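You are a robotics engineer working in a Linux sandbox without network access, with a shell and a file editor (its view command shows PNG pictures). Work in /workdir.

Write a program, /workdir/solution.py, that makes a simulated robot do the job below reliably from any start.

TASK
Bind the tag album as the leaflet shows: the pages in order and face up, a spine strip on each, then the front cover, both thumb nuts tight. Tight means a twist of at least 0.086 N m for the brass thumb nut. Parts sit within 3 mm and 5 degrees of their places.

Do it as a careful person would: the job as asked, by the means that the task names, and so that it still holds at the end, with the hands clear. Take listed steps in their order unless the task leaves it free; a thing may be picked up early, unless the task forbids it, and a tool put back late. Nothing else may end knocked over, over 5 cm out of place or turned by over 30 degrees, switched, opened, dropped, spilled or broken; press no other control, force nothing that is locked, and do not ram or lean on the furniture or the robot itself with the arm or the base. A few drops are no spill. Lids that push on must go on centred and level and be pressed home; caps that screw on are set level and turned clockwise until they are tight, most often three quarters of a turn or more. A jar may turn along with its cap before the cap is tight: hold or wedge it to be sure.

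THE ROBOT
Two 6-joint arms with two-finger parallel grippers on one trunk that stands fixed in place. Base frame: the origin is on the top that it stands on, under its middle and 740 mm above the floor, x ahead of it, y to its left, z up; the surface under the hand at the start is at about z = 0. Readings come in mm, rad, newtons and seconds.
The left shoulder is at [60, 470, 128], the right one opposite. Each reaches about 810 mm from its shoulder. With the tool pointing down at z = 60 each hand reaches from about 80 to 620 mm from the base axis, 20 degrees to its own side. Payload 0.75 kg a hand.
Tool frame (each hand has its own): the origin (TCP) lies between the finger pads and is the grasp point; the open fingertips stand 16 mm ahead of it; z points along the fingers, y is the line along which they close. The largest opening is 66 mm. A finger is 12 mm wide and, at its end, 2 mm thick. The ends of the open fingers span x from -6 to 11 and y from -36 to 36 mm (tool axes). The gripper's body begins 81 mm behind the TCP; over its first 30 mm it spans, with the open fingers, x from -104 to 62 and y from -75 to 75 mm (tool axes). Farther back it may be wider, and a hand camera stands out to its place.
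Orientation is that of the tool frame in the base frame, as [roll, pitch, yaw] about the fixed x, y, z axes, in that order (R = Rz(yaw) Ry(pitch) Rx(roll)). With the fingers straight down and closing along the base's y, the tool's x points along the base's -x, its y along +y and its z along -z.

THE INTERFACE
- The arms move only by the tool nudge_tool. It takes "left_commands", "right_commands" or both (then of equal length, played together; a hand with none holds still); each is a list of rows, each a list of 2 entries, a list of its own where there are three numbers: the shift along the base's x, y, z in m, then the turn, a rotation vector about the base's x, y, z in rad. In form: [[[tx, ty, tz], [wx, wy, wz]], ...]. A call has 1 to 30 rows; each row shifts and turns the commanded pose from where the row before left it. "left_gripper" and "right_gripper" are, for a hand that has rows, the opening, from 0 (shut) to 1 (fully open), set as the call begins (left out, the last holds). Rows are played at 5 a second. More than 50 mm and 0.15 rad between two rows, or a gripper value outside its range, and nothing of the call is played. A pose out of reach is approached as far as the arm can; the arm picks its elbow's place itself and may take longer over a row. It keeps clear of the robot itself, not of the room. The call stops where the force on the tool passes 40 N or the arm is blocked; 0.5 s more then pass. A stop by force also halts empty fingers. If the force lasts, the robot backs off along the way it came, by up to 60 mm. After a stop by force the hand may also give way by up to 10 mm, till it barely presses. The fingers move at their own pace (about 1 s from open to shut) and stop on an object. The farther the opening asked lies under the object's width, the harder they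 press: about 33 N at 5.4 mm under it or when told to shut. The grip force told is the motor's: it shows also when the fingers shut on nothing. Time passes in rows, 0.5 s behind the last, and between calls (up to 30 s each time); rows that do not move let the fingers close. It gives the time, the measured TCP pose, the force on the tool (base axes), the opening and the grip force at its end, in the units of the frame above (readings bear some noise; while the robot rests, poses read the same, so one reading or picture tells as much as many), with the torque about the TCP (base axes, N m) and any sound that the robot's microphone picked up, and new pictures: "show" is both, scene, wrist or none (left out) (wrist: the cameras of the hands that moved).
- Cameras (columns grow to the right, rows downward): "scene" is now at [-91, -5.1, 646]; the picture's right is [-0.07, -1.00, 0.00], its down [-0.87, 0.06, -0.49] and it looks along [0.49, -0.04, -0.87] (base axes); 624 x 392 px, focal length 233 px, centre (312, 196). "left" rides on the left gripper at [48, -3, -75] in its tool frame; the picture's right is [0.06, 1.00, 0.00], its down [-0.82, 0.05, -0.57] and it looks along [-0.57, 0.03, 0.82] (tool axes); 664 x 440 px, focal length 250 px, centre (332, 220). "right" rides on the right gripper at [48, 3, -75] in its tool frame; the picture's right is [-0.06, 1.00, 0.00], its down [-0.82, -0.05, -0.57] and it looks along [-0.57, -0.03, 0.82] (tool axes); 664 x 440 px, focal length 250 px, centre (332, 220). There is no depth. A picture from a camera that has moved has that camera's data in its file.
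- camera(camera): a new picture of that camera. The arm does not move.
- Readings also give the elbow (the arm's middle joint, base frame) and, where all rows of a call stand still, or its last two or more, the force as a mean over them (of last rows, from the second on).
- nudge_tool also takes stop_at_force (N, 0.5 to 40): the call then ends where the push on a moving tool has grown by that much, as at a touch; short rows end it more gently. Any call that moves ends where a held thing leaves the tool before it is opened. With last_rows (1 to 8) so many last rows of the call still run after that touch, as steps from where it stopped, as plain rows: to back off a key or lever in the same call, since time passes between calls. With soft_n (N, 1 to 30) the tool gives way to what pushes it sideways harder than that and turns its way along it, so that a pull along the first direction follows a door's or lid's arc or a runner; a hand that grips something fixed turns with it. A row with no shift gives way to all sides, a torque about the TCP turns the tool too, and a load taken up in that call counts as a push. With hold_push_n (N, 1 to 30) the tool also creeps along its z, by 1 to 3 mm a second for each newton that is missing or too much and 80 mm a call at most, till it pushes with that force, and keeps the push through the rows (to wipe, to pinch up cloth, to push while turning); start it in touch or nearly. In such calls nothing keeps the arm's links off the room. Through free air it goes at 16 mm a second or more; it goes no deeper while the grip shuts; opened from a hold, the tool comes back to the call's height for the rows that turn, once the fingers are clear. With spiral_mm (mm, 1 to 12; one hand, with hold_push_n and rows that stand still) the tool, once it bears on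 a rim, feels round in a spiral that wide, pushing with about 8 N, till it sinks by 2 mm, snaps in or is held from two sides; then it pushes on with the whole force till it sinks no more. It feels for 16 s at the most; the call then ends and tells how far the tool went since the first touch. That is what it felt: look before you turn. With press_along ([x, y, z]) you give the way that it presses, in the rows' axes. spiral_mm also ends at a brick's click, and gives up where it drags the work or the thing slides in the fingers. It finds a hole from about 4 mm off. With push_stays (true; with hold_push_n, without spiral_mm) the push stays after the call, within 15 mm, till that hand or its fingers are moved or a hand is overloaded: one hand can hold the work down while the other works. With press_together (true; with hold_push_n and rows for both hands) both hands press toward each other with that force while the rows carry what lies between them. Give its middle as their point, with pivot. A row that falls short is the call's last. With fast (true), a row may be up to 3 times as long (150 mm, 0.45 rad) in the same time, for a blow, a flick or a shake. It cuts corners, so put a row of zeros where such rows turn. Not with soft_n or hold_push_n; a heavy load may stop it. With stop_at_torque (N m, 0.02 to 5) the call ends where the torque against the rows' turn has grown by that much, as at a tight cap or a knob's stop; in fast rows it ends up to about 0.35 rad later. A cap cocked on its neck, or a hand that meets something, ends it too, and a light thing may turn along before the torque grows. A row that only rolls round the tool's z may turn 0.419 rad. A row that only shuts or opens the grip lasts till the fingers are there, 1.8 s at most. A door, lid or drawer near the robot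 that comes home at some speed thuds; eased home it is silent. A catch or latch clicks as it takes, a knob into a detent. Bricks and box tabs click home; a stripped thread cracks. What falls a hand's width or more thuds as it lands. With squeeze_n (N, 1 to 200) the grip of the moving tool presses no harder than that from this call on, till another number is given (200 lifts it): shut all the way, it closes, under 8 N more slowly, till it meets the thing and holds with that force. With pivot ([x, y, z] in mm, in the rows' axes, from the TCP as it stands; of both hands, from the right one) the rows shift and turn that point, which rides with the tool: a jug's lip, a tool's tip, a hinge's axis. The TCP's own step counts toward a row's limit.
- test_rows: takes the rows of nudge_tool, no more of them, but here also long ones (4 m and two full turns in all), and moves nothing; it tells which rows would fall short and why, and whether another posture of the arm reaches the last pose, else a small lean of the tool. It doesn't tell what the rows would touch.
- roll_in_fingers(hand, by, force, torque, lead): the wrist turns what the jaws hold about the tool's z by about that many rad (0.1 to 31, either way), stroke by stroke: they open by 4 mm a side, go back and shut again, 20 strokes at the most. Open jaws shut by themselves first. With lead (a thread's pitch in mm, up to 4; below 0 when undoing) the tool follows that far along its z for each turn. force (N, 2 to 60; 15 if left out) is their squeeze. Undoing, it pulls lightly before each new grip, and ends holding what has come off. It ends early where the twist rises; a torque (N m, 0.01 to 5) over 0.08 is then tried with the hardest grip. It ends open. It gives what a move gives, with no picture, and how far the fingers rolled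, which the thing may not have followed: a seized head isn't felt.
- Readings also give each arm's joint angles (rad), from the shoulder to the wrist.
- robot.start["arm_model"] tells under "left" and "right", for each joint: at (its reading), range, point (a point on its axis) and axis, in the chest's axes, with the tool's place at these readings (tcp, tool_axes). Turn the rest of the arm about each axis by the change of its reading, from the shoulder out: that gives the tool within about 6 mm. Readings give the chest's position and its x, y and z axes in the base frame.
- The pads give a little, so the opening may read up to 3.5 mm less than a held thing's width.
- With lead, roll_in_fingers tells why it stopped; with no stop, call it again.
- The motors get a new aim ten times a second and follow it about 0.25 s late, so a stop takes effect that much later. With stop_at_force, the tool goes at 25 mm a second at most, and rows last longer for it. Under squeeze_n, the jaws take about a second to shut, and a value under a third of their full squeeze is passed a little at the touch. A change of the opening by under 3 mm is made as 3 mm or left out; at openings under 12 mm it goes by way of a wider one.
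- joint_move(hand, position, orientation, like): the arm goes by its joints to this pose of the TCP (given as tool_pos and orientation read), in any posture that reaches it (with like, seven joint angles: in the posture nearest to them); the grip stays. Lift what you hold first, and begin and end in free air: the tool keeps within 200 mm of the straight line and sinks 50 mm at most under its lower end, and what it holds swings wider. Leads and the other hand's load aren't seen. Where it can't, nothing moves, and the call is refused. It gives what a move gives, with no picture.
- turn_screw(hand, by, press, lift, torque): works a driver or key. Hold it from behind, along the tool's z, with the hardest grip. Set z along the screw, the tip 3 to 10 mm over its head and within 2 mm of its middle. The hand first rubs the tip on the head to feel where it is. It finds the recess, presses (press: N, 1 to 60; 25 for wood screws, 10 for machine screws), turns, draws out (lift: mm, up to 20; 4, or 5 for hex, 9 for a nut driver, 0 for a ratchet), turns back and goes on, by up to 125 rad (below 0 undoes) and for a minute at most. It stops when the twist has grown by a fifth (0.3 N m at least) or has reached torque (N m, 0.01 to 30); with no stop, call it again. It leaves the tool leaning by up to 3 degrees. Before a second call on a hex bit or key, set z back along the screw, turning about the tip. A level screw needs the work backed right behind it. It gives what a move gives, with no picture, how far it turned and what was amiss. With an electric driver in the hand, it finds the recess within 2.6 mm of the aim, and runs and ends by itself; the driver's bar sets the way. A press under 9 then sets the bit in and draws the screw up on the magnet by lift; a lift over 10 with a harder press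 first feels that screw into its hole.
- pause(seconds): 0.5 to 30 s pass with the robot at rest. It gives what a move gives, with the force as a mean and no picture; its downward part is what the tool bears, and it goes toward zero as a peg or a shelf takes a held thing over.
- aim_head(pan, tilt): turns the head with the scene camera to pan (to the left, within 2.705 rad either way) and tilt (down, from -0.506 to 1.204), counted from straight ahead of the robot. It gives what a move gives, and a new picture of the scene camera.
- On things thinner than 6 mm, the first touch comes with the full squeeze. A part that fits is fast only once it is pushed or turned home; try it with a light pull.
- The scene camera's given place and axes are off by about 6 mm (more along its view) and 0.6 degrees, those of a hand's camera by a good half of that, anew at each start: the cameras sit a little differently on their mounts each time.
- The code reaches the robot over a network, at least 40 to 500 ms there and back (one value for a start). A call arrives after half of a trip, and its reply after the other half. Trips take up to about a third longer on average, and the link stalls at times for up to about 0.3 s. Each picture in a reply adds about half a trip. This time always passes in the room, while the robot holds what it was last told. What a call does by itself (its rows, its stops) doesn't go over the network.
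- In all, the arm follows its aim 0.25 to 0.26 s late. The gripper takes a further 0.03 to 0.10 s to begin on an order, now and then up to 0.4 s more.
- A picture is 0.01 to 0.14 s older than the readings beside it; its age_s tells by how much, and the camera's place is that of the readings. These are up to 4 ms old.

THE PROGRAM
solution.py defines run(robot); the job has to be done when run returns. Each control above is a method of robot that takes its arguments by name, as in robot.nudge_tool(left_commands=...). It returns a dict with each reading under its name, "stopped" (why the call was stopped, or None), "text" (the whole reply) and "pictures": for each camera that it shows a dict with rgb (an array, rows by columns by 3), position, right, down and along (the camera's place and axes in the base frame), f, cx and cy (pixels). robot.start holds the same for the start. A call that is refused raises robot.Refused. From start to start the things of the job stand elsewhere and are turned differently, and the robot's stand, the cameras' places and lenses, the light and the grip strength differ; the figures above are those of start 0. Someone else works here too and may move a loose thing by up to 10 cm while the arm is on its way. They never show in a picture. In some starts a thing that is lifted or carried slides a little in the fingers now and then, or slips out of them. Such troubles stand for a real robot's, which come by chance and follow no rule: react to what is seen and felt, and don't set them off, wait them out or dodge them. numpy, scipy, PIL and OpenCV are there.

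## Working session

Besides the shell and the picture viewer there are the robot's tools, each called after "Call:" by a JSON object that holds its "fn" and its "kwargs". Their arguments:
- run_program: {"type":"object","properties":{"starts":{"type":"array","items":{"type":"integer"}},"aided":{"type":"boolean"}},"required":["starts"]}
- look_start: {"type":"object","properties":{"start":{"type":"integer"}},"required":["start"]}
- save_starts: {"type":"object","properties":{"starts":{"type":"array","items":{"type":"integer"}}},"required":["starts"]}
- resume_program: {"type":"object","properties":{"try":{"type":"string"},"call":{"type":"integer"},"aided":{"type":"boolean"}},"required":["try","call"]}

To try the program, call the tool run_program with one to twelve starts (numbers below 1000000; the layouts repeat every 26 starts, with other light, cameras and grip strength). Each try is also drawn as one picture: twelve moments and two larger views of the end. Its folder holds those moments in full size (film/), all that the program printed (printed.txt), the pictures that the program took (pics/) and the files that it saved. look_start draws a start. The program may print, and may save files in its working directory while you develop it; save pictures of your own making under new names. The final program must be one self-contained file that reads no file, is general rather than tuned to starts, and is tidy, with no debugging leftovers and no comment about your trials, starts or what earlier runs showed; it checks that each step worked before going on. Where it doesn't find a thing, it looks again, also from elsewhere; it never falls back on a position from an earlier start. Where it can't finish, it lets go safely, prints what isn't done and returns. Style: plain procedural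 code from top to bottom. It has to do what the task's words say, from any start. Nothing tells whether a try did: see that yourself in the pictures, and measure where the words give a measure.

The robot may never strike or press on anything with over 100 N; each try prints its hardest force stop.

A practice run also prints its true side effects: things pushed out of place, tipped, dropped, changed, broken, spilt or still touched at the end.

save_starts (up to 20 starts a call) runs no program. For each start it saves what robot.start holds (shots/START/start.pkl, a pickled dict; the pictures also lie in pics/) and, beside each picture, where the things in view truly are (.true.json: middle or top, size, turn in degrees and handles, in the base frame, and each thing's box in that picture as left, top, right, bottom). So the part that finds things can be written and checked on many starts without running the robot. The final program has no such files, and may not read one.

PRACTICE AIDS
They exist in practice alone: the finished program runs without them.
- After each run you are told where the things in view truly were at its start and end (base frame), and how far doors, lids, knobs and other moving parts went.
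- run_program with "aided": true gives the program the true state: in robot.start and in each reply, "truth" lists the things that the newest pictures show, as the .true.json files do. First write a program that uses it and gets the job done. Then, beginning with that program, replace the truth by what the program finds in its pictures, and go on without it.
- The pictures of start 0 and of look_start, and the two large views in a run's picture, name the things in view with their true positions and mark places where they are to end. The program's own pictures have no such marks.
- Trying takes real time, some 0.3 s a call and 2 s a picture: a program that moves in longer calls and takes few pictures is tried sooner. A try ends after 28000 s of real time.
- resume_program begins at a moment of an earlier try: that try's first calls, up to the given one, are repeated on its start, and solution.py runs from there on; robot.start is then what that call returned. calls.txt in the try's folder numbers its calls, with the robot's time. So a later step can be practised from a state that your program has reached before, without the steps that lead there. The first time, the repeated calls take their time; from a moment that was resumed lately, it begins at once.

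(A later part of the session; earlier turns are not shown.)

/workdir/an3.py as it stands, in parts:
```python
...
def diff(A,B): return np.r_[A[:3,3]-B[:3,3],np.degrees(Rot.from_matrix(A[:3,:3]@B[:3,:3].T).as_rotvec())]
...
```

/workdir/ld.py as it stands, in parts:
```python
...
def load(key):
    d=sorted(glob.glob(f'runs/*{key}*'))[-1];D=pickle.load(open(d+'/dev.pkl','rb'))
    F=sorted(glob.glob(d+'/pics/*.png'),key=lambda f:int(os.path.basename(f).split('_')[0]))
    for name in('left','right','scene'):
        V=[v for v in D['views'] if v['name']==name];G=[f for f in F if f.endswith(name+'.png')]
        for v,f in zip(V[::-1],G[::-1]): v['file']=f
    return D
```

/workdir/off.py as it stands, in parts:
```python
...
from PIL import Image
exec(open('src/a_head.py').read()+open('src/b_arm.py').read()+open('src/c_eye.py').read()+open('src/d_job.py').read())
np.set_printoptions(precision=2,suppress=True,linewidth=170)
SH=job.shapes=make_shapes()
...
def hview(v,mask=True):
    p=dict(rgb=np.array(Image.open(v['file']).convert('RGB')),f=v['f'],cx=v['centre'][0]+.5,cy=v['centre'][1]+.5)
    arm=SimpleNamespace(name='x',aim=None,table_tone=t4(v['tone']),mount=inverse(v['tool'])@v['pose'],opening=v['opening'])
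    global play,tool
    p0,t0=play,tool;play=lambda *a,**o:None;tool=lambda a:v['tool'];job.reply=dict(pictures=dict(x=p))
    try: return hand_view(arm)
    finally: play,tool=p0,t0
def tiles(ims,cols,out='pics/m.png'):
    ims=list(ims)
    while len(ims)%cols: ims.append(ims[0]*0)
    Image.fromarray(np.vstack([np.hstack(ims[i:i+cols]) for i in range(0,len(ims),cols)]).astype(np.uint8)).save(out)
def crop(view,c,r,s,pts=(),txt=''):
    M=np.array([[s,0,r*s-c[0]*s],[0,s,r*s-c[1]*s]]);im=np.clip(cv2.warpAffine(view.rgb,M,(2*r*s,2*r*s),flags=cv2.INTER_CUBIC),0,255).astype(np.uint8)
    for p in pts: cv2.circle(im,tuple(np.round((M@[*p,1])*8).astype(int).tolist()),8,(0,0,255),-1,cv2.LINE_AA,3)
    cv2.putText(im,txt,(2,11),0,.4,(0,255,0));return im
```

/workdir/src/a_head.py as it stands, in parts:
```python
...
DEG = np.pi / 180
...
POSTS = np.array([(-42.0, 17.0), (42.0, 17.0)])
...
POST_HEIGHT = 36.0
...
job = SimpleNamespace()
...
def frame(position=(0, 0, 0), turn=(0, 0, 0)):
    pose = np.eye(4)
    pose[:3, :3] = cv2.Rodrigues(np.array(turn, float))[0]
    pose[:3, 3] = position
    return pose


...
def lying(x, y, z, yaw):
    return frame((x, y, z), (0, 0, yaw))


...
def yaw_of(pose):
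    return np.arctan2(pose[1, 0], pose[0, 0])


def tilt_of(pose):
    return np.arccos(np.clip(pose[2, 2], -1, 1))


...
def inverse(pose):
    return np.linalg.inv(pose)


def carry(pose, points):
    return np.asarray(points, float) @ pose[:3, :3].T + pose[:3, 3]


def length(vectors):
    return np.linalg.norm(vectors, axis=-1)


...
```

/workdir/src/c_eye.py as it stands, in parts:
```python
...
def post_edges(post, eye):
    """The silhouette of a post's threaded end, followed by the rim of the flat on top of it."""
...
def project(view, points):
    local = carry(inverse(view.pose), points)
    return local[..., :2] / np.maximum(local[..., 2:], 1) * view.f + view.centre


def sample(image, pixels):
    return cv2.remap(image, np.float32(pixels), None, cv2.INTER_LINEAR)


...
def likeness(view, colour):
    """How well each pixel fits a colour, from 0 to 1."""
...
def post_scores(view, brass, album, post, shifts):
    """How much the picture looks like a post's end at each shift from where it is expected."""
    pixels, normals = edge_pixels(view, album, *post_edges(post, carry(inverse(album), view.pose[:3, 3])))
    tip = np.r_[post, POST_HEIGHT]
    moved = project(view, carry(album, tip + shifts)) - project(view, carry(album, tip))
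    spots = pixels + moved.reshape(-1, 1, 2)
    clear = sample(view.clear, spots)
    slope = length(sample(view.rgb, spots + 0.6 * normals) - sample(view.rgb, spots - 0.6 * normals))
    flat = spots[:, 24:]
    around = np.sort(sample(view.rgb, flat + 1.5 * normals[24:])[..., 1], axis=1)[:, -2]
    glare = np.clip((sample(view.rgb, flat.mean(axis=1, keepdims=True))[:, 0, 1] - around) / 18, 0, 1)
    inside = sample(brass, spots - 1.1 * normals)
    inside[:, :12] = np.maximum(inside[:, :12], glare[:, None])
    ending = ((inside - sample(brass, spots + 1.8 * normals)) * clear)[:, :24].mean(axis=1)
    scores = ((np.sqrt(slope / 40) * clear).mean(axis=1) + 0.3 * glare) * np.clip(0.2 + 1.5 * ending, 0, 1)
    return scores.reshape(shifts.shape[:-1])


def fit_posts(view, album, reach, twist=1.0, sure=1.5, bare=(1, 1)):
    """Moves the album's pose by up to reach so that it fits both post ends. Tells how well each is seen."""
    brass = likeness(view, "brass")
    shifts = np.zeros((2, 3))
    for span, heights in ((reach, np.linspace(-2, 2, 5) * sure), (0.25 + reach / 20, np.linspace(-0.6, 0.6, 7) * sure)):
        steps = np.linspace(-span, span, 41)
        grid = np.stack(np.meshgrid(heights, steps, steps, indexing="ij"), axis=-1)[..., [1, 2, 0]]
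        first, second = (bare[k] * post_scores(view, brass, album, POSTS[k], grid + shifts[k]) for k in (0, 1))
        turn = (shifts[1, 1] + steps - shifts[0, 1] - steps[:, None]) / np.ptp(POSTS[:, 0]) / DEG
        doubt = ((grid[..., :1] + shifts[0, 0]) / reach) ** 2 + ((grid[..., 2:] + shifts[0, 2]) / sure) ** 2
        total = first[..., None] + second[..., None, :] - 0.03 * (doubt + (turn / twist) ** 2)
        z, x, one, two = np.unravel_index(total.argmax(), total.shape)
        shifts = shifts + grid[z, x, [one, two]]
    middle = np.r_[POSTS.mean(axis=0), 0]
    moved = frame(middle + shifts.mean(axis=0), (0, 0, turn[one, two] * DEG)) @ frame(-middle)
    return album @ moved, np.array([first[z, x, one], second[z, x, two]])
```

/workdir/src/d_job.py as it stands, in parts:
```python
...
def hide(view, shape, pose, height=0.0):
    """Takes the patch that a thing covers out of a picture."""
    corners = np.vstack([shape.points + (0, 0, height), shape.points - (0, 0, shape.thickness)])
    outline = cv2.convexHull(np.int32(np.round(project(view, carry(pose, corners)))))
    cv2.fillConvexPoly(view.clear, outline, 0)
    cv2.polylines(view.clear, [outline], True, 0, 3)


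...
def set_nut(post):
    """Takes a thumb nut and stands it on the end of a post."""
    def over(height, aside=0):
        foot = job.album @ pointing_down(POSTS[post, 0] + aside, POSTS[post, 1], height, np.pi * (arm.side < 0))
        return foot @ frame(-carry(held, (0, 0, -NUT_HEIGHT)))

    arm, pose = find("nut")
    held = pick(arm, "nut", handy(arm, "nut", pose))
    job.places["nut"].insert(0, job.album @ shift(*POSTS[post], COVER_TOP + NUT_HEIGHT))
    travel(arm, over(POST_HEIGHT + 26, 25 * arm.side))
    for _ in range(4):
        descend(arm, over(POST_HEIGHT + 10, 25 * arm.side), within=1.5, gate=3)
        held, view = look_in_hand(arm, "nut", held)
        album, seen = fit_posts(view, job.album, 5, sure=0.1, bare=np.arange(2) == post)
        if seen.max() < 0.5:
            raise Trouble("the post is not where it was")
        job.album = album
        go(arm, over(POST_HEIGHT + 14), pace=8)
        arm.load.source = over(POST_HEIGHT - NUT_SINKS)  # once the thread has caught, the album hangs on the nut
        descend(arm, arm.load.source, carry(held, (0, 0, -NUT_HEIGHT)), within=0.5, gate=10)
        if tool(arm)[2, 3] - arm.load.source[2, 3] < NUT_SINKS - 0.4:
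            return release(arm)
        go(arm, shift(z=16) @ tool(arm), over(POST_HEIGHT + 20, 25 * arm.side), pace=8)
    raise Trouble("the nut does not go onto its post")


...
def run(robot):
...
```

View /workdir/pics/m.png

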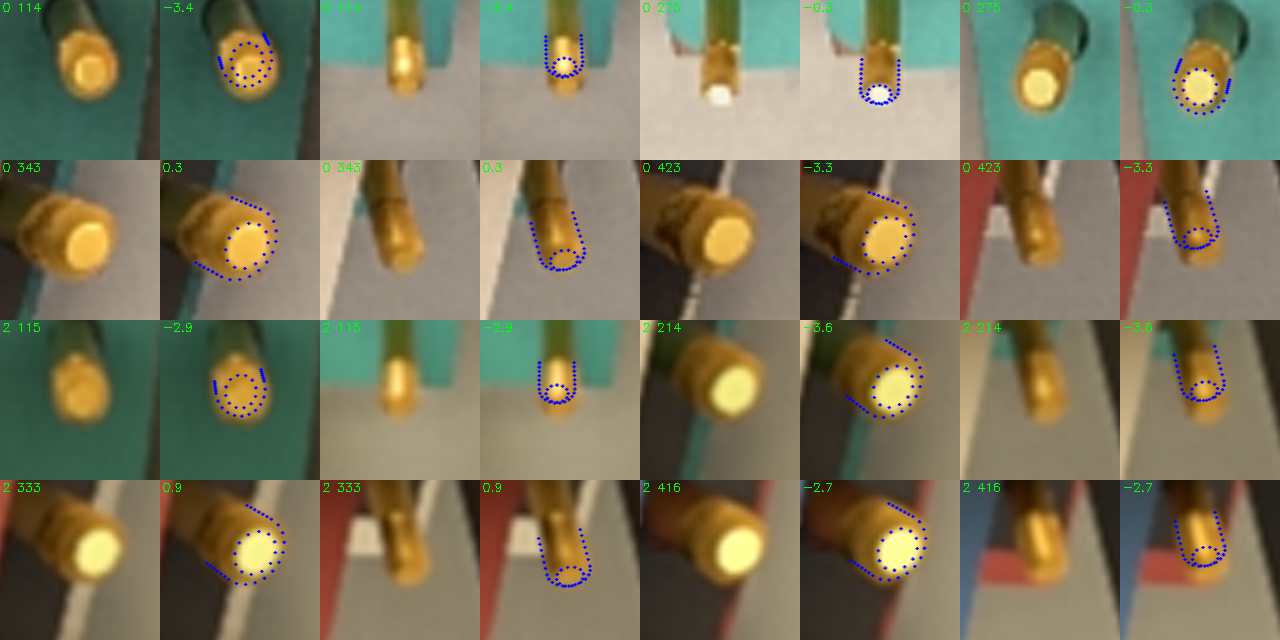

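```bash
cd /workdir && cat > /tmp/p2.py <<'E'
exec(open('off.py').read())
import pickle
if not os.path.exists('/tmp/posts.pkl'):
    C=[]
    for key in ('029_start0','029_start1','029_start2','029_start4','024_start3','023_start3','022_start3'):
        D=load(key)
        for v in D['views']:
            if v['name']=='scene' or 'file' not in v: continue
            F=[f for f in v['fits'] if f['colour']=='posts']
            if not F or max(f['share'] for f in F)<0.8: continue
            f=max(F,key=lambda f:f['share'])
            held=[g for g in v['fits'] if g['colour'] in('teal','cream','red','blue','brown','black')] if v['opening']<60 else []
            C.append((key,{k:x for k,x in v.items() if k!='fits'},f['pose'],f['guess'],held[:1]))
    pickle.dump(C,open('/tmp/posts.pkl','wb'))
C=pickle.load(open('/tmp/posts.pkl','rb'))
Z=[];ims=[]
for key,v,pose,guess,held in C:
    w=hview(v)
    for h in held: hide(w,SH['strip' if h['colour']=='black' else 'cover'],h['pose'])
    g=lying(*guess[:2,3],9,yaw_of(guess)) if tilt_of(guess)<1e-3 else guess
    r,seen=fit_posts(w,g,5,twist=2);dz=(inverse(g)@r)[2,3];Z.append((dz,*seen,(inverse(g)@pose)[2,3]))
    if abs(dz)>1.6 or seen.min()<.6:
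        for p in POSTS:
            c=project(w,carry(r,np.r_[p,POST_HEIGHT-3]));px=project(w,carry(r,post_edges(p,carry(inverse(r),w.pose[:3,3]))[0]))
            ims+=[crop(w,c,16,4,px,f"{key[2]}{key[-1]} {v['n']} %.1f %.2f"%(dz,seen[int(p[0]>0)]))]
Z=np.array(Z);print(len(Z),'new',np.histogram(Z[:,0],np.arange(-4.5,4.6,1))[0],'old',np.histogram(Z[:,3],np.arange(-4.5,4.6,1))[0]);print(np.percentile(Z[:,1:3].min(1),[0,2,5,20,50]),np.percentile(Z[:,1:3].max(1),[0,2,5,20,50]))
if ims: tiles(ims[:60],10)
E
python3 - <<'E'
s=open('src/c_eye.py').read()
s=s.replace('''    ending = ((inside - sample(brass, spots + 1.8 * normals)) * clear)[:, :24].mean(axis=1)
    scores = ((np.sqrt(slope / 40) * clear).mean(axis=1) + 0.3 * glare) * np.clip(0.2 + 1.5 * ending, 0, 1)
''','''    ending = (inside - sample(brass, spots + 1.8 * normals)) * clear
    tip, whole = (np.clip(0.2 + 1.5 * part.mean(axis=1), 0, 1) for part in (ending[:, 3:9], ending[:, :24]))
    scores = ((np.sqrt(slope / 40) * clear).mean(axis=1) + 0.3 * glare) * whole * np.sqrt(tip)
''')
open('src/c_eye.py','w').write(s)
E
time python3 /tmp/p2.py
```

```text
172 new [10 29 16 22 51 39  5  0  0] old [18 25 13 18 50 41  4  0  0]
[0.   0.18 0.63 1.   1.25] [1.   1.13 1.2  1.36 1.54]
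real	0m22.937s
user	0m23.992s
sys	0m2.704s
```

View /workdir/pics/m.png

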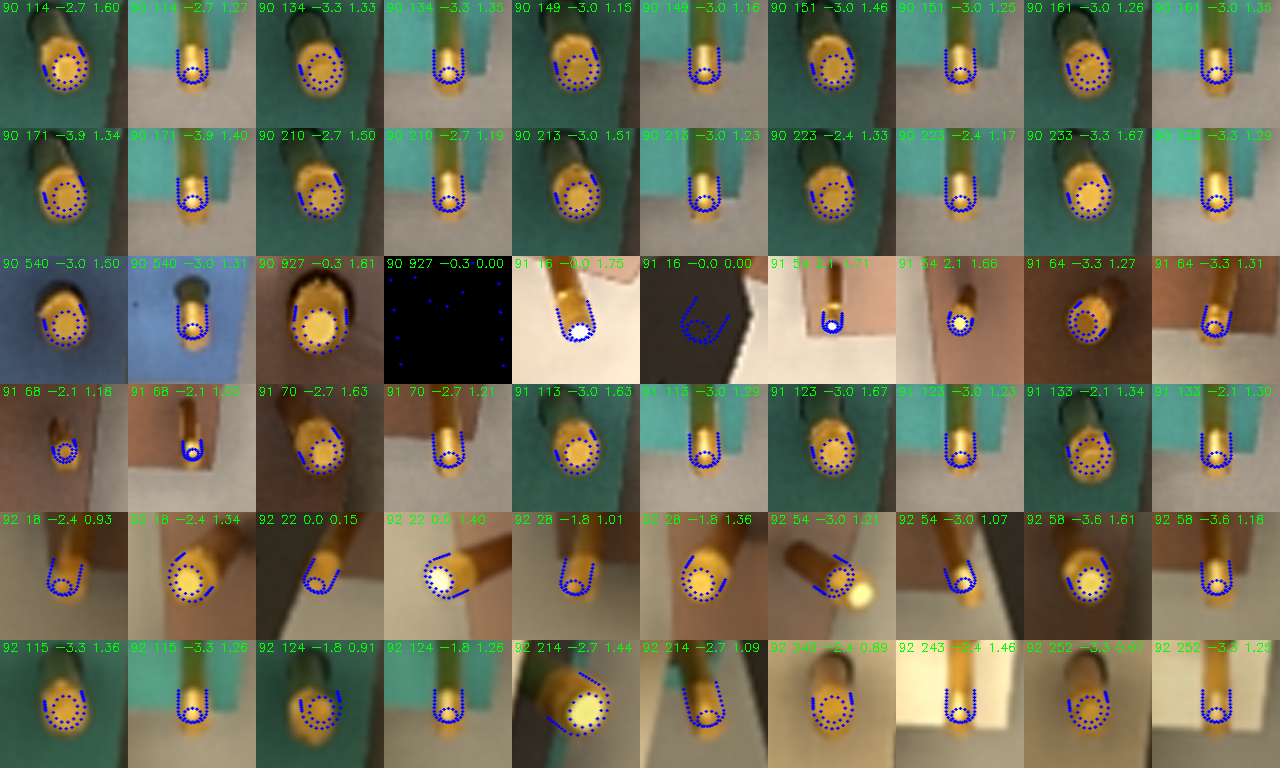

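```bash
cd /workdir && python3 - <<'E'
s=open('src/c_eye.py').read()
s=s.replace('''    brass = likeness(view, "brass")
    shifts''','''    brass = np.clip(-view.tone[..., 1] / 0.7, 0, 1)
    shifts''')
s=s.replace("* whole * np.sqrt(tip)","* whole * tip")
open('src/c_eye.py','w').write(s)
E
time python3 /tmp/p2.py
```

```text
172 new [11 25 16 16 57 43  4  0  0] old [18 25 13 18 50 41  4  0  0]
[0.   0.22 0.74 1.01 1.24] [0.91 1.12 1.16 1.35 1.52]
real	0m21.570s
user	0m23.347s
sys	0m2.281s
```

View /workdir/pics/m.png

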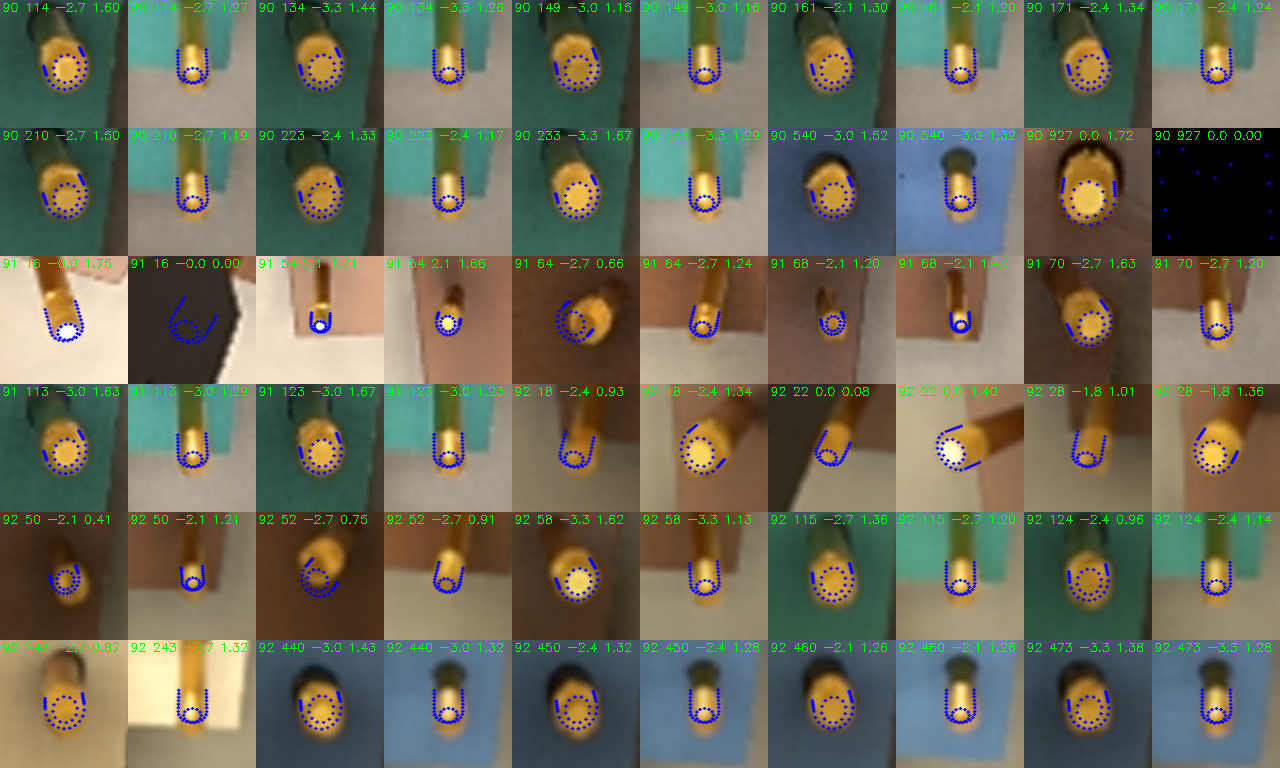

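```bash
cd /workdir && cat > /tmp/p3.py <<'E'
exec(open('off.py').read())
C=pickle.load(open('/tmp/posts.pkl','rb'));ims=[]
for key,v,pose,guess,held in C:
    if (key[-1],v['n']) not in (('0',114),('2',440),('2',214),('0',275)): continue
    w=hview(v);p=max(POSTS,key=lambda p:length(carry(pose,np.r_[p,36])-w.pose[:3,3]))
    pts=np.array([np.r_[p,POST_HEIGHT+h] for h in np.arange(-6,12,1.5)]);px=project(w,carry(pose,pts))
    print(key,v['n'],pose[2,3],np.diff(px,axis=0)[0]);print(np.c_[pts[:,2]-36,sample(w.rgb,px[None])[0],sample(w.tone,px[None])[0][:,1]].round(2))
    for q in POSTS:
        c=project(w,carry(pose,np.r_[q,POST_HEIGHT])).round().astype(int)
        ims.append(cv2.resize(w.rgb[c[1]-16:c[1]+16,c[0]-16:c[0]+16],None,fx=10,fy=10,interpolation=cv2.INTER_NEAREST))
tiles(ims,4)
E
python3 /tmp/p3.py
```

```text
029_start0 114 5.569459205375082 [0.05 1.29]
[[ -6.   235.95 200.81 104.77  -0.58]
 [ -4.5  254.86 213.35 109.45  -0.55]
 [ -3.   253.6  212.55 114.2   -0.5 ]
 [ -1.5  255.   242.07 156.07  -0.36]
 [  0.   254.92 243.59 157.94  -0.36]
 [  1.5  234.88 191.34  97.03  -0.56]
 [  3.   209.84 156.91  60.73  -0.73]
 [  4.5  207.43 158.09  74.16  -0.56]
 [  6.   195.23 157.95 105.1   -0.27]
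 [  7.5  174.05 156.04 132.92  -0.06]
 [  9.   168.12 156.12 143.46   0.01]
 [ 10.5  168.82 158.47 145.25   0.02]]
029_start0 275 8.7 [-0.04  1.43]
[[ -6.   169.93 119.54  39.79  -0.88]
 [ -4.5  176.15 126.47  46.47  -0.8 ]
 [ -3.   158.67 115.56  51.04  -0.59]
 [ -1.5  230.73 207.92 170.99  -0.13]
 [  0.   247.3  241.54 220.17   0.  ]
 [  1.5  242.49 236.65 217.31   0.02]
 [  3.   211.79 200.76 180.76   0.01]
 [  4.5  213.91 199.43 181.93   0.01]
 [  6.   212.47 198.47 180.41   0.01]
 [  7.5  215.82 201.76 182.75   0.01]
 [  9.   212.74 199.22 180.25   0.01]
 [ 10.5  215.21 202.15 183.71   0.01]]
029_start2 214 5.4 [0.42 1.7 ]
[[ -6.   141.62 103.53  38.44  -0.72]
 [ -4.5  155.76 110.32  34.85  -0.8 ]
 [ -3.   175.53 126.62  40.69  -0.8 ]
 [ -1.5  214.65 165.17  67.72  -0.64]
 [  0.   226.1  175.83  73.99  -0.62]
 [  1.5  196.1  143.63  46.67  -0.79]
 [  3.   191.3  139.19  49.45  -0.69]
 [  4.5  176.71 139.34  76.3   -0.33]
 [  6.   144.5  128.17  96.    -0.06]
 [  7.5  138.44 127.53 102.49   0.01]
 [  9.   138.5  128.5  102.23   0.01]
 [ 10.5  138.47 127.98 102.48   0.01]]
029_start2 440 4.8 [0.02 1.28]
[[ -6.   239.3  209.08 139.68  -0.18]
 [ -4.5  253.94 219.03 148.03  -0.17]
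 [ -3.   255.   219.25 149.25  -0.17]
 [ -1.5  254.53 218.73 146.34  -0.19]
 [  0.   247.99 205.45 125.1   -0.28]
 [  1.5  209.09 160.42  74.5   -0.48]
 [  3.   182.61 134.56  55.86  -0.51]
 [  4.5  170.43 134.09  83.37  -0.18]
 [  6.   137.18 130.84 122.86   0.16]
 [  7.5  104.34 123.48 142.75   0.34]
 [  9.    97.96 126.34 149.89   0.38]
 [ 10.5   97.16 126.31 150.34   0.38]]
```

View /workdir/pics/m.png

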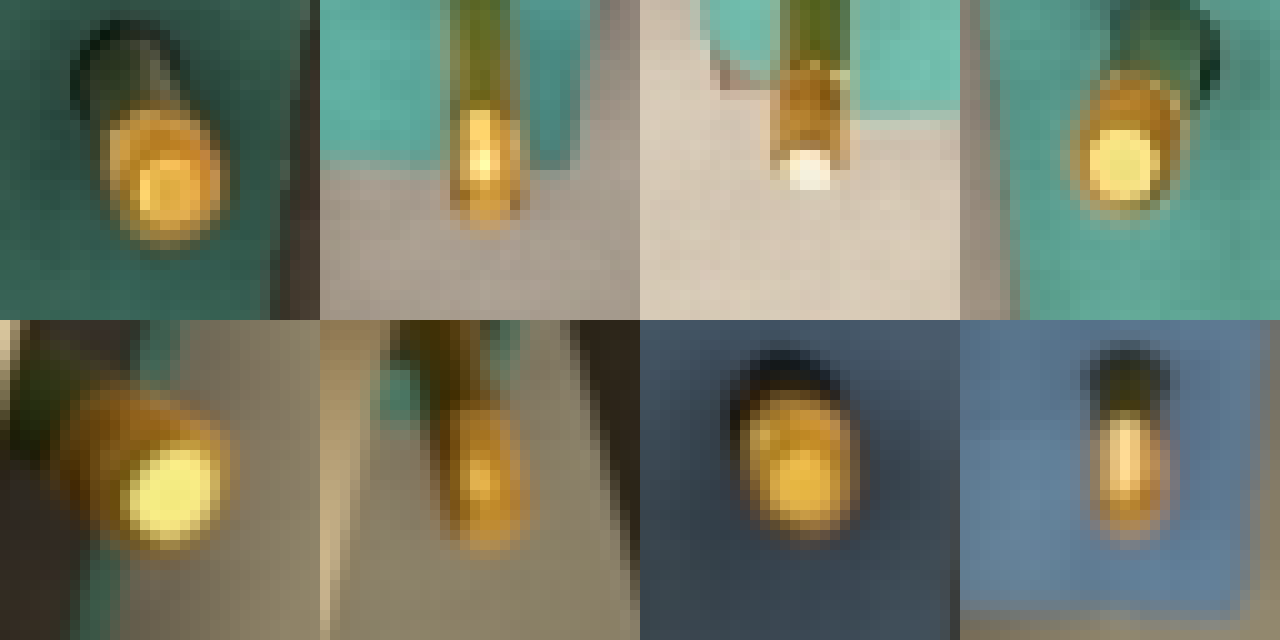

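```bash
cd /workdir && python3 - <<'E'
s=open('src/c_eye.py').read()
s=s.replace('''    brass = np.clip(-view.tone[..., 1] / 0.7, 0, 1)
    shifts''','''    brass = likeness(view, "brass")
    shifts''')
a=s.index("    ending = (inside - sample(brass");b=s.index("    return scores.reshape")
s=s[:a]+'''    ending = ((inside - sample(brass, spots + 1.8 * normals)) * clear)[:, :24].mean(axis=1)
    beyond = length(sample(view.rgb, spots[:, 3:9] + 3.2 * normals[3:9]) - sample(view.rgb, spots[:, 3:9] + 1.2 * normals[3:9]))
    scores = (np.sqrt(slope / 40) * clear).mean(axis=1) + 0.3 * glare - KK * np.minimum(np.median(beyond, axis=1) / 60, 1)
    scores *= np.clip(0.2 + 1.5 * ending, 0, 1)
'''+s[b:]
open('src/c_eye.py','w').write(s)
E
for k in 0.4 0.7; do sed "s/^import pickle$/import pickle;KK=$k/" /tmp/p2.py > /tmp/p2k.py; python3 /tmp/p2k.py; done
```

```text
172 new [ 8 13  3 28 61 50  9  0  0] old [18 25 13 18 50 41  4  0  0]
[0.   0.31 0.56 0.8  1.04] [0.95 1.04 1.07 1.3  1.45]
172 new [ 5  5  6 32 60 54  8  2  0] old [18 25 13 18 50 41  4  0  0]
[-0.    0.27  0.43  0.7   0.97] [0.85 0.96 1.02 1.25 1.4 ]
```

View /workdir/pics/m.png

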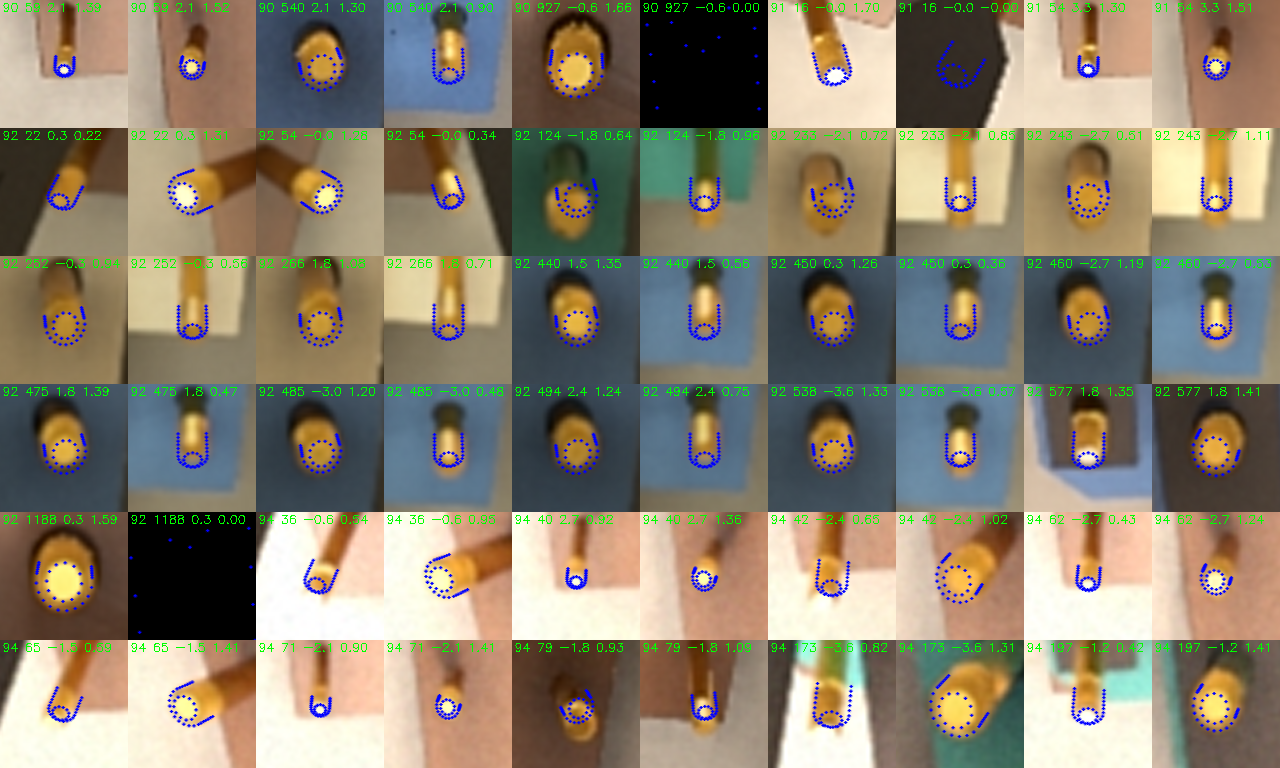

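```bash
cd /workdir && python3 - <<'E'
s=open('src/c_eye.py').read()
a=s.index("    beyond = length(sample(view.rgb, spots[:, 3:9]");b=s.index("    return scores.reshape")
s=s[:a]+'''    scores = ((np.sqrt(slope / 40) * clear).mean(axis=1) + 0.3 * glare) * np.clip(0.2 + 1.5 * ending, 0, 1)
'''+s[b:]
a=s.index("def fit_posts(")
s=s[:a]+'''def fit_posts(view, album, reach, twist=1.0, bare=(0, 1)):
    """Moves the album's pose by up to reach so that it fits the bare posts. Tells how well each is seen.

    Highlights blur where the farther post ends, so its height is left free and it only tells the turn.
    """
    brass = likeness(view, "brass")
    near = min(bare, key=lambda post: length(carry(album, (*POSTS[post], POST_HEIGHT)) - view.pose[:3, 3]))
    shifts = np.zeros((2, 3))
    for span in (reach, 0.25 + reach / 20):
        steps, scores = np.linspace(-span, span, 41), np.zeros((2, 41, 41))
        for post in bare:
            heights = [0] if post == near else np.linspace(-3, 2, 6)
            grid = np.stack(np.meshgrid(heights, steps, steps, indexing="ij"), axis=-1)[..., [1, 2, 0]]
            scores[post] = post_scores(view, brass, album, POSTS[post], grid + shifts[post]).max(axis=0)
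        turn = (shifts[1, 1] + steps - shifts[0, 1] - steps[:, None]) / np.ptp(POSTS[:, 0]) / DEG
        doubt = ((steps[:, None, None] + shifts[0, 0]) / reach) ** 2 + (turn / twist) ** 2
        total = scores[0, :, :, None] + scores[1, :, None, :] - 0.03 * doubt
        x, one, two = np.unravel_index(total.argmax(), total.shape)
        shifts[:, :2] += steps[[[x, one], [x, two]]]
    middle = np.r_[POSTS.mean(axis=0), 0]
    moved = frame(middle + shifts.mean(axis=0), (0, 0, turn[one, two] * DEG)) @ frame(-middle)
    return album @ moved, scores[(0, 1), x, (one, two)]
'''
open('src/c_eye.py','w').write(s)
s=open('src/d_job.py').read()
s=s.replace("fit_posts(view, job.album, 5, sure=0.1, bare=np.arange(2) == post)","fit_posts(view, job.album, 5, bare=[post])")
open('src/d_job.py','w').write(s)
E
cat > /tmp/p4.py <<'E'
exec(open('off.py').read())
C=pickle.load(open('/tmp/posts.pkl','rb'));Z=[];ims=[]
for key,v,pose,guess,held in C:
    if v['n']<80 or (v['opening']>60)!=int(sys.argv[1]) or 20<v['opening']<30: continue
    w=hview(v)
    for h in held: hide(w,SH['strip' if h['colour']=='black' else 'cover'],h['pose'])
    g=lying(*guess[:2,3],9,yaw_of(guess))
    r,seen=fit_posts(w,g,5,twist=2);Z.append(seen)
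    for p in POSTS:
        c=project(w,carry(r,np.r_[p,POST_HEIGHT-1]));px=project(w,carry(r,post_edges(p,carry(inverse(r),w.pose[:3,3]))[0]))
        ims+=[crop(w,c,12,4,px,f"{key[-1]} {v['n']} %.1f"%(seen[int(p[0]>0)]))]
Z=np.array(Z);print(len(Z),np.percentile(Z.min(1),[0,2,5,20,50]),np.percentile(Z.max(1),[0,2,5,20,50]))
k=max(1,len(ims)//98);tiles([im for i,im in enumerate(ims) if (i//2)%k==0][:98],14)
E
python3 /tmp/p4.py 0
```

```text
23 [0.9  0.93 0.97 1.08 1.26] [1.35 1.35 1.36 1.44 1.53]
```

View /workdir/pics/m.png

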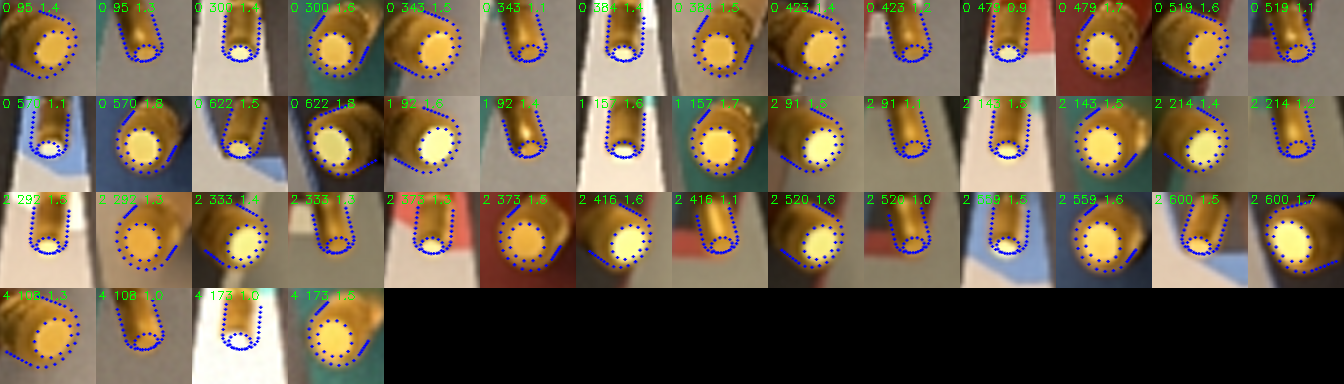

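```bash
cd /workdir && cat > /tmp/s1.py <<'E'
import sys;from ld import load
import numpy as np;np.set_printoptions(precision=2,suppress=True,linewidth=200)
D=load(sys.argv[1]);a,b=int(sys.argv[2]),int(sys.argv[3])
for s in D['steps']:
    if a<=s['n']<=b: print(s['n'],s['arm'],'drop %.1f z %.1f'%(s['drop'],s['z']),'miss',s['miss'][:3],np.degrees(s['miss'][3:]),'aim-q',(s['aim']-s['q'])*1000,s['lean'])
E
python3 - <<'E'
import subprocess
for k,a,b in (('029_start0',152,158),('029_start0',214,220),('029_start0',116,121),('029_start0',301,318),('029_start0',424,443)):
    print(k);print(subprocess.run(['python3','-c',open('/tmp/s1.py').read(),k,str(a),str(b)],capture_output=True,text=True,cwd='/workdir').stdout)
E
```

```text
029_start0
153 left drop 12.0 z 39.3 miss [  0.11  -0.68 -24.79] [-0.11 -0.16  0.32] aim-q [-2.63 -3.63 -6.19  2.57  3.34 -3.24] [-1.  1.  1.  1. -1. -1.]
154 left drop 11.2 z 28.7 miss [ -0.69   2.77 -15.96] [ 0.52 -0.02  0.39] aim-q [-1.35 -6.75  1.56  0.76 -5.71 -1.73] [-1.  1.  1.  1. -1. -1.]
155 left drop 3.8 z 27.3 miss [-0.61  1.24 -5.44] [ 0.01 -0.25  0.36] aim-q [ -1.46  -5.68   8.39   0.82 -14.2   -1.99] [-1.  1.  1.  1. -1. -1.]
156 left drop 2.8 z 27.2 miss [-0.52  1.04 -4.04] [ 0.01 -0.24  0.35] aim-q [ -2.08  -2.88  13.34   2.28 -19.17  -3.34] [-1.  1.  1.  1. -1. -1.]
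157 left drop 2.8 z 27.3 miss [-0.53  1.23 -3.93] [ 0.17 -0.12  0.35] aim-q [-1.73  6.19  7.66  1.27 -9.57 -2.91] [-1.  1.  1.  1. -1. -1.]

029_start0
215 left drop 12.0 z 39.1 miss [  1.58   0.54 -24.46] [ 0.02 -0.05  0.18] aim-q [-3.01 -5.47 -2.12  1.86 -4.91 -4.4 ] [-1.  1.  1. -1. -1. -1.]
216 left drop 11.1 z 28.0 miss [ -1.59   1.86 -15.79] [0.19 0.43 0.37] aim-q [-3.25 -2.87 -7.13  2.79 -1.34 -3.87] [-1.  1.  1. -1. -1. -1.]
217 left drop 3.3 z 27.4 miss [-1.13 -0.17 -4.67] [0.07 0.45 0.43] aim-q [-3.25  2.16 -6.34  2.3  -4.89 -3.77] [-1.  1.  1. -1. -1. -1.]
218 left drop 2.9 z 27.3 miss [-1.04 -0.17 -4.08] [0.19 0.45 0.43] aim-q [-4.04  6.31 -3.73  4.17 -9.99 -5.33] [-1.  1.  1. -1. -1. -1.]
219 left drop 2.8 z 27.3 miss [-1.04  0.02 -3.97] [0.24 0.57 0.42] aim-q [ -3.09   8.88  -8.22   2.71 -17.48  -3.52] [-1.  1. -1. -1. -1. -1.]

029_start0
116 left drop 12.0 z 35.8 miss [  1.2   -3.6  -23.29] [-0.71 -0.08 -0.3 ] aim-q [-3.68 -7.3  -3.97  1.92  2.69 -7.52] [-1.  1.  1. -1. -1. -1.]
117 left drop 8.8 z 27.3 miss [ -0.34   1.53 -12.55] [ 0.25  0.15 -0.25] aim-q [-3.85 -7.36 -2.97  1.99 -2.71 -6.06] [-1.  1.  1. -1. -1. -1.]
118 left drop 2.8 z 27.3 miss [ 0.15 -0.19 -4.02] [-0.26  0.03 -0.16] aim-q [ -3.65  -3.44   0.38   1.99 -10.65  -5.84] [-1.  1.  1. -1. -1. -1.]
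119 left drop 2.8 z 27.2 miss [ 0.05 -0.19 -4.02] [-0.26  0.03 -0.16] aim-q [ -3.57   1.03   2.41   1.56 -15.78  -5.65] [-1.  1.  1. -1. -1. -1.]
120 left drop 2.7 z 27.2 miss [ 0.04  0.01 -3.93] [-0.15  0.04 -0.16] aim-q [ -3.74   5.29   4.89   2.2  -20.38  -6.14] [-1.  1.  1. -1. -1. -1.]

029_start0
302 right drop 5.1 z 68.3 miss [  0.87  -1.12 -17.3 ] [0.31 0.33 0.08] aim-q [-6.71 -7.76 -6.13  5.45  3.14 -8.9 ] [-1.  1.  1.  1. -1. -1.]
303 right drop 3.0 z 65.6 miss [  0.13  -1.57 -14.24] [ 0.03  0.22 -0.06] aim-q [-3.91 -7.06 -6.46 -1.63  4.89 -5.5 ] [-1.  1.  1. -1. -1. -1.]
304 right drop 0.3 z 64.5 miss [ -0.94  -0.7  -11.52] [-0.08  0.21 -0.09] aim-q [-4.1  -7.09 -9.18  5.35  6.06 -5.63] [-1.  1.  1.  1.  1. -1.]
305 right drop 0.3 z 64.0 miss [ -0.54   0.36 -10.45] [ 0.15  0.14 -0.09] aim-q [ -4.17  -6.58 -10.75   7.31   5.52  -5.72] [-1.  1.  1.  1. -1. -1.]
306 right drop 0.3 z 63.6 miss [-0.44  0.77 -9.95] [ 0.2   0.14 -0.09] aim-q [ -4.19  -6.58 -11.16   6.81   4.73  -6.95] [-1.  1.  1.  1. -1. -1.]
307 right drop 0.3 z 63.4 miss [ 0.01  0.56 -9.53] [0.14 0.03 0.02] aim-q [ -4.14  -6.14 -11.55   6.8    3.14  -6.86] [-1.  1.  1.  1. -1. -1.]
308 right drop 0.3 z 63.2 miss [ 0.01  0.66 -9.33] [0.14 0.03 0.02] aim-q [ -4.03  -6.37 -10.88   4.3    2.43  -5.87] [-1.  1.  1.  1. -1. -1.]
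309 right drop 2.2 z 62.0 miss [ 0.35  0.14 -9.1 ] [ 0.02 -0.08  0.01] aim-q [-3.59 -6.15 -7.77  3.83  0.41 -5.1 ] [-1.  1.  1.  1. -1. -1.]
310 right drop 2.2 z 60.4 miss [ 0.06 -0.48 -7.88] [-0.1  -0.08  0.  ] aim-q [-3.71 -7.48 -3.39  3.8  -1.29 -7.08] [-1.  1.  1.  1. -1. -1.]
311 right drop 2.2 z 57.9 miss [-0.01 -1.08 -6.27] [-0.1  -0.08  0.11] aim-q [-3.89 -5.33 -8.13  4.11  2.31 -7.11] [-1.  1.  1.  1. -1. -1.]
312 right drop 2.2 z 55.3 miss [ 0.3   0.04 -3.79] [ 0.01 -0.09  0.09] aim-q [-3.15 -8.12 -4.79  2.38 -0.94 -5.64] [-1.  1.  1.  1. -1. -1.]
313 right drop 1.5 z 53.9 miss [ 0.24 -0.12 -1.18] [ 0.12 -0.22  0.09] aim-q [-2.66 -8.63 -3.62  2.94  0.72 -5.15] [-1.  1.  1.  1. -1. -1.]
315 right drop 12.0 z 49.9 miss [ -0.19  -0.61 -24.39] [ 0.2  -0.59  0.05] aim-q [ -2.67  -0.96  11.32   2.67 -20.32  -3.37] [-1.  1.  1.  1. -1. -1.]
316 right drop 12.0 z 47.7 miss [ -0.27  -1.18 -20.65] [-0.09 -0.53 -0.04] aim-q [ -2.87  19.95   9.89   2.64 -16.69  -3.29] [-1.  1.  1.  1. -1. -1.]

029_start0
425 left drop 6.4 z 64.8 miss [  0.88   1.08 -19.08] [-0.32  0.07 -0.02] aim-q [ -5.19 -11.62  -0.38   6.46   1.09 -10.08] [-1.  1.  1. -1. -1. -1.]
426 left drop 2.8 z 61.7 miss [ -1.52   2.43 -14.06] [0.32 0.59 0.1 ] aim-q [-4.66 -8.82 -6.29  6.13  5.9  -5.16] [-1.  1.  1.  1. -1. -1.]
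427 left drop 0.3 z 61.6 miss [  0.3    0.64 -10.76] [0.09 0.08 0.21] aim-q [-4.65 -8.49 -6.26  5.23  7.1  -4.81] [-1.  1.  1. -1. -1. -1.]
428 left drop 0.3 z 61.1 miss [ -0.77   0.44 -10.72] [0.04 0.37 0.32] aim-q [ -4.03 -10.02  -4.3   11.06   3.68  -5.73] [-1.  1.  1.  1. -1. -1.]
429 left drop 0.3 z 60.6 miss [ -0.72  -0.15 -10.21] [-0.19  0.26  0.21] aim-q [-3.71 -9.31 -6.22 13.27  4.74 -5.47] [-1.  1.  1.  1. -1. -1.]
430 left drop 0.3 z 58.9 miss [-0.83 -0.45 -9.71] [-0.19  0.26  0.21] aim-q [ -4.43  -8.38 -12.6    7.31   9.42  -5.69] [-1.  1.  1.  1. -1. -1.]
431 left drop 0.3 z 58.8 miss [ 1.38 -0.72 -7.91] [-0.08 -0.2   0.08] aim-q [ -3.94  -7.58 -13.32   1.86   7.13  -6.2 ] [-1.  1.  1. -1. -1. -1.]
432 left drop 0.3 z 58.7 miss [ 0.54 -0.94 -7.85] [-0.08 -0.03  0.08] aim-q [ -3.74  -7.42 -12.89   1.86   3.59  -6.01] [-1.  1.  1. -1. -1. -1.]
433 left drop 0.3 z 57.5 miss [ 0.44 -0.94 -7.75] [-0.08 -0.03  0.08] aim-q [ -3.74  -9.82 -11.95   2.79  -1.76  -6.28] [-1.  1.  1. -1. -1. -1.]
434 left drop 2.2 z 56.1 miss [ 0.35 -1.4  -6.55] [-0.31 -0.02  0.08] aim-q [ -3.45 -10.65  -7.76   4.32  -1.7   -4.74] [-1.  1.  1. -1. -1. -1.]
435 left drop 2.2 z 55.0 miss [-0.54  0.61 -5.16] [0.09 0.15 0.18] aim-q [ -3.39 -10.78  -3.67  10.08  -1.87  -4.65] [-1.  1.  1.  1. -1. -1.]
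436 left drop 2.2 z 53.1 miss [-0.66  1.43 -4.06] [0.21 0.15 0.18] aim-q [-3.19 -7.43 -8.43  9.47  6.63 -4.52] [-1.  1.  1.  1. -1. -1.]
437 left drop 2.2 z 51.4 miss [-0.57  1.17 -2.15] [0.38 0.15 0.16] aim-q [-3.39 -8.13 -5.49 11.24  5.08 -5.35] [-1.  1.  1.  1. -1. -1.]
439 left drop 12.0 z 39.0 miss [ -0.77   0.65 -17.31] [ 0.27 -0.17  0.16] aim-q [-3.13 -8.46 -6.15 10.    5.79 -5.56] [-1.  1.  1.  1. -1. -1.]
440 left drop 3.7 z 35.5 miss [-0.52  0.17 -5.29] [ 0.15 -0.15  0.11] aim-q [-3.63 -8.75 -4.97 10.34  4.6  -6.4 ] [-1.  1.  1.  1. -1. -1.]
441 left drop 2.1 z 34.4 miss [-0.33  0.14 -1.78] [ 0.09 -0.15  0.1 ] aim-q [-3.21 -8.92 -1.17 10.83 -0.46 -6.18] [-1.  1.  1.  1. -1. -1.]
```

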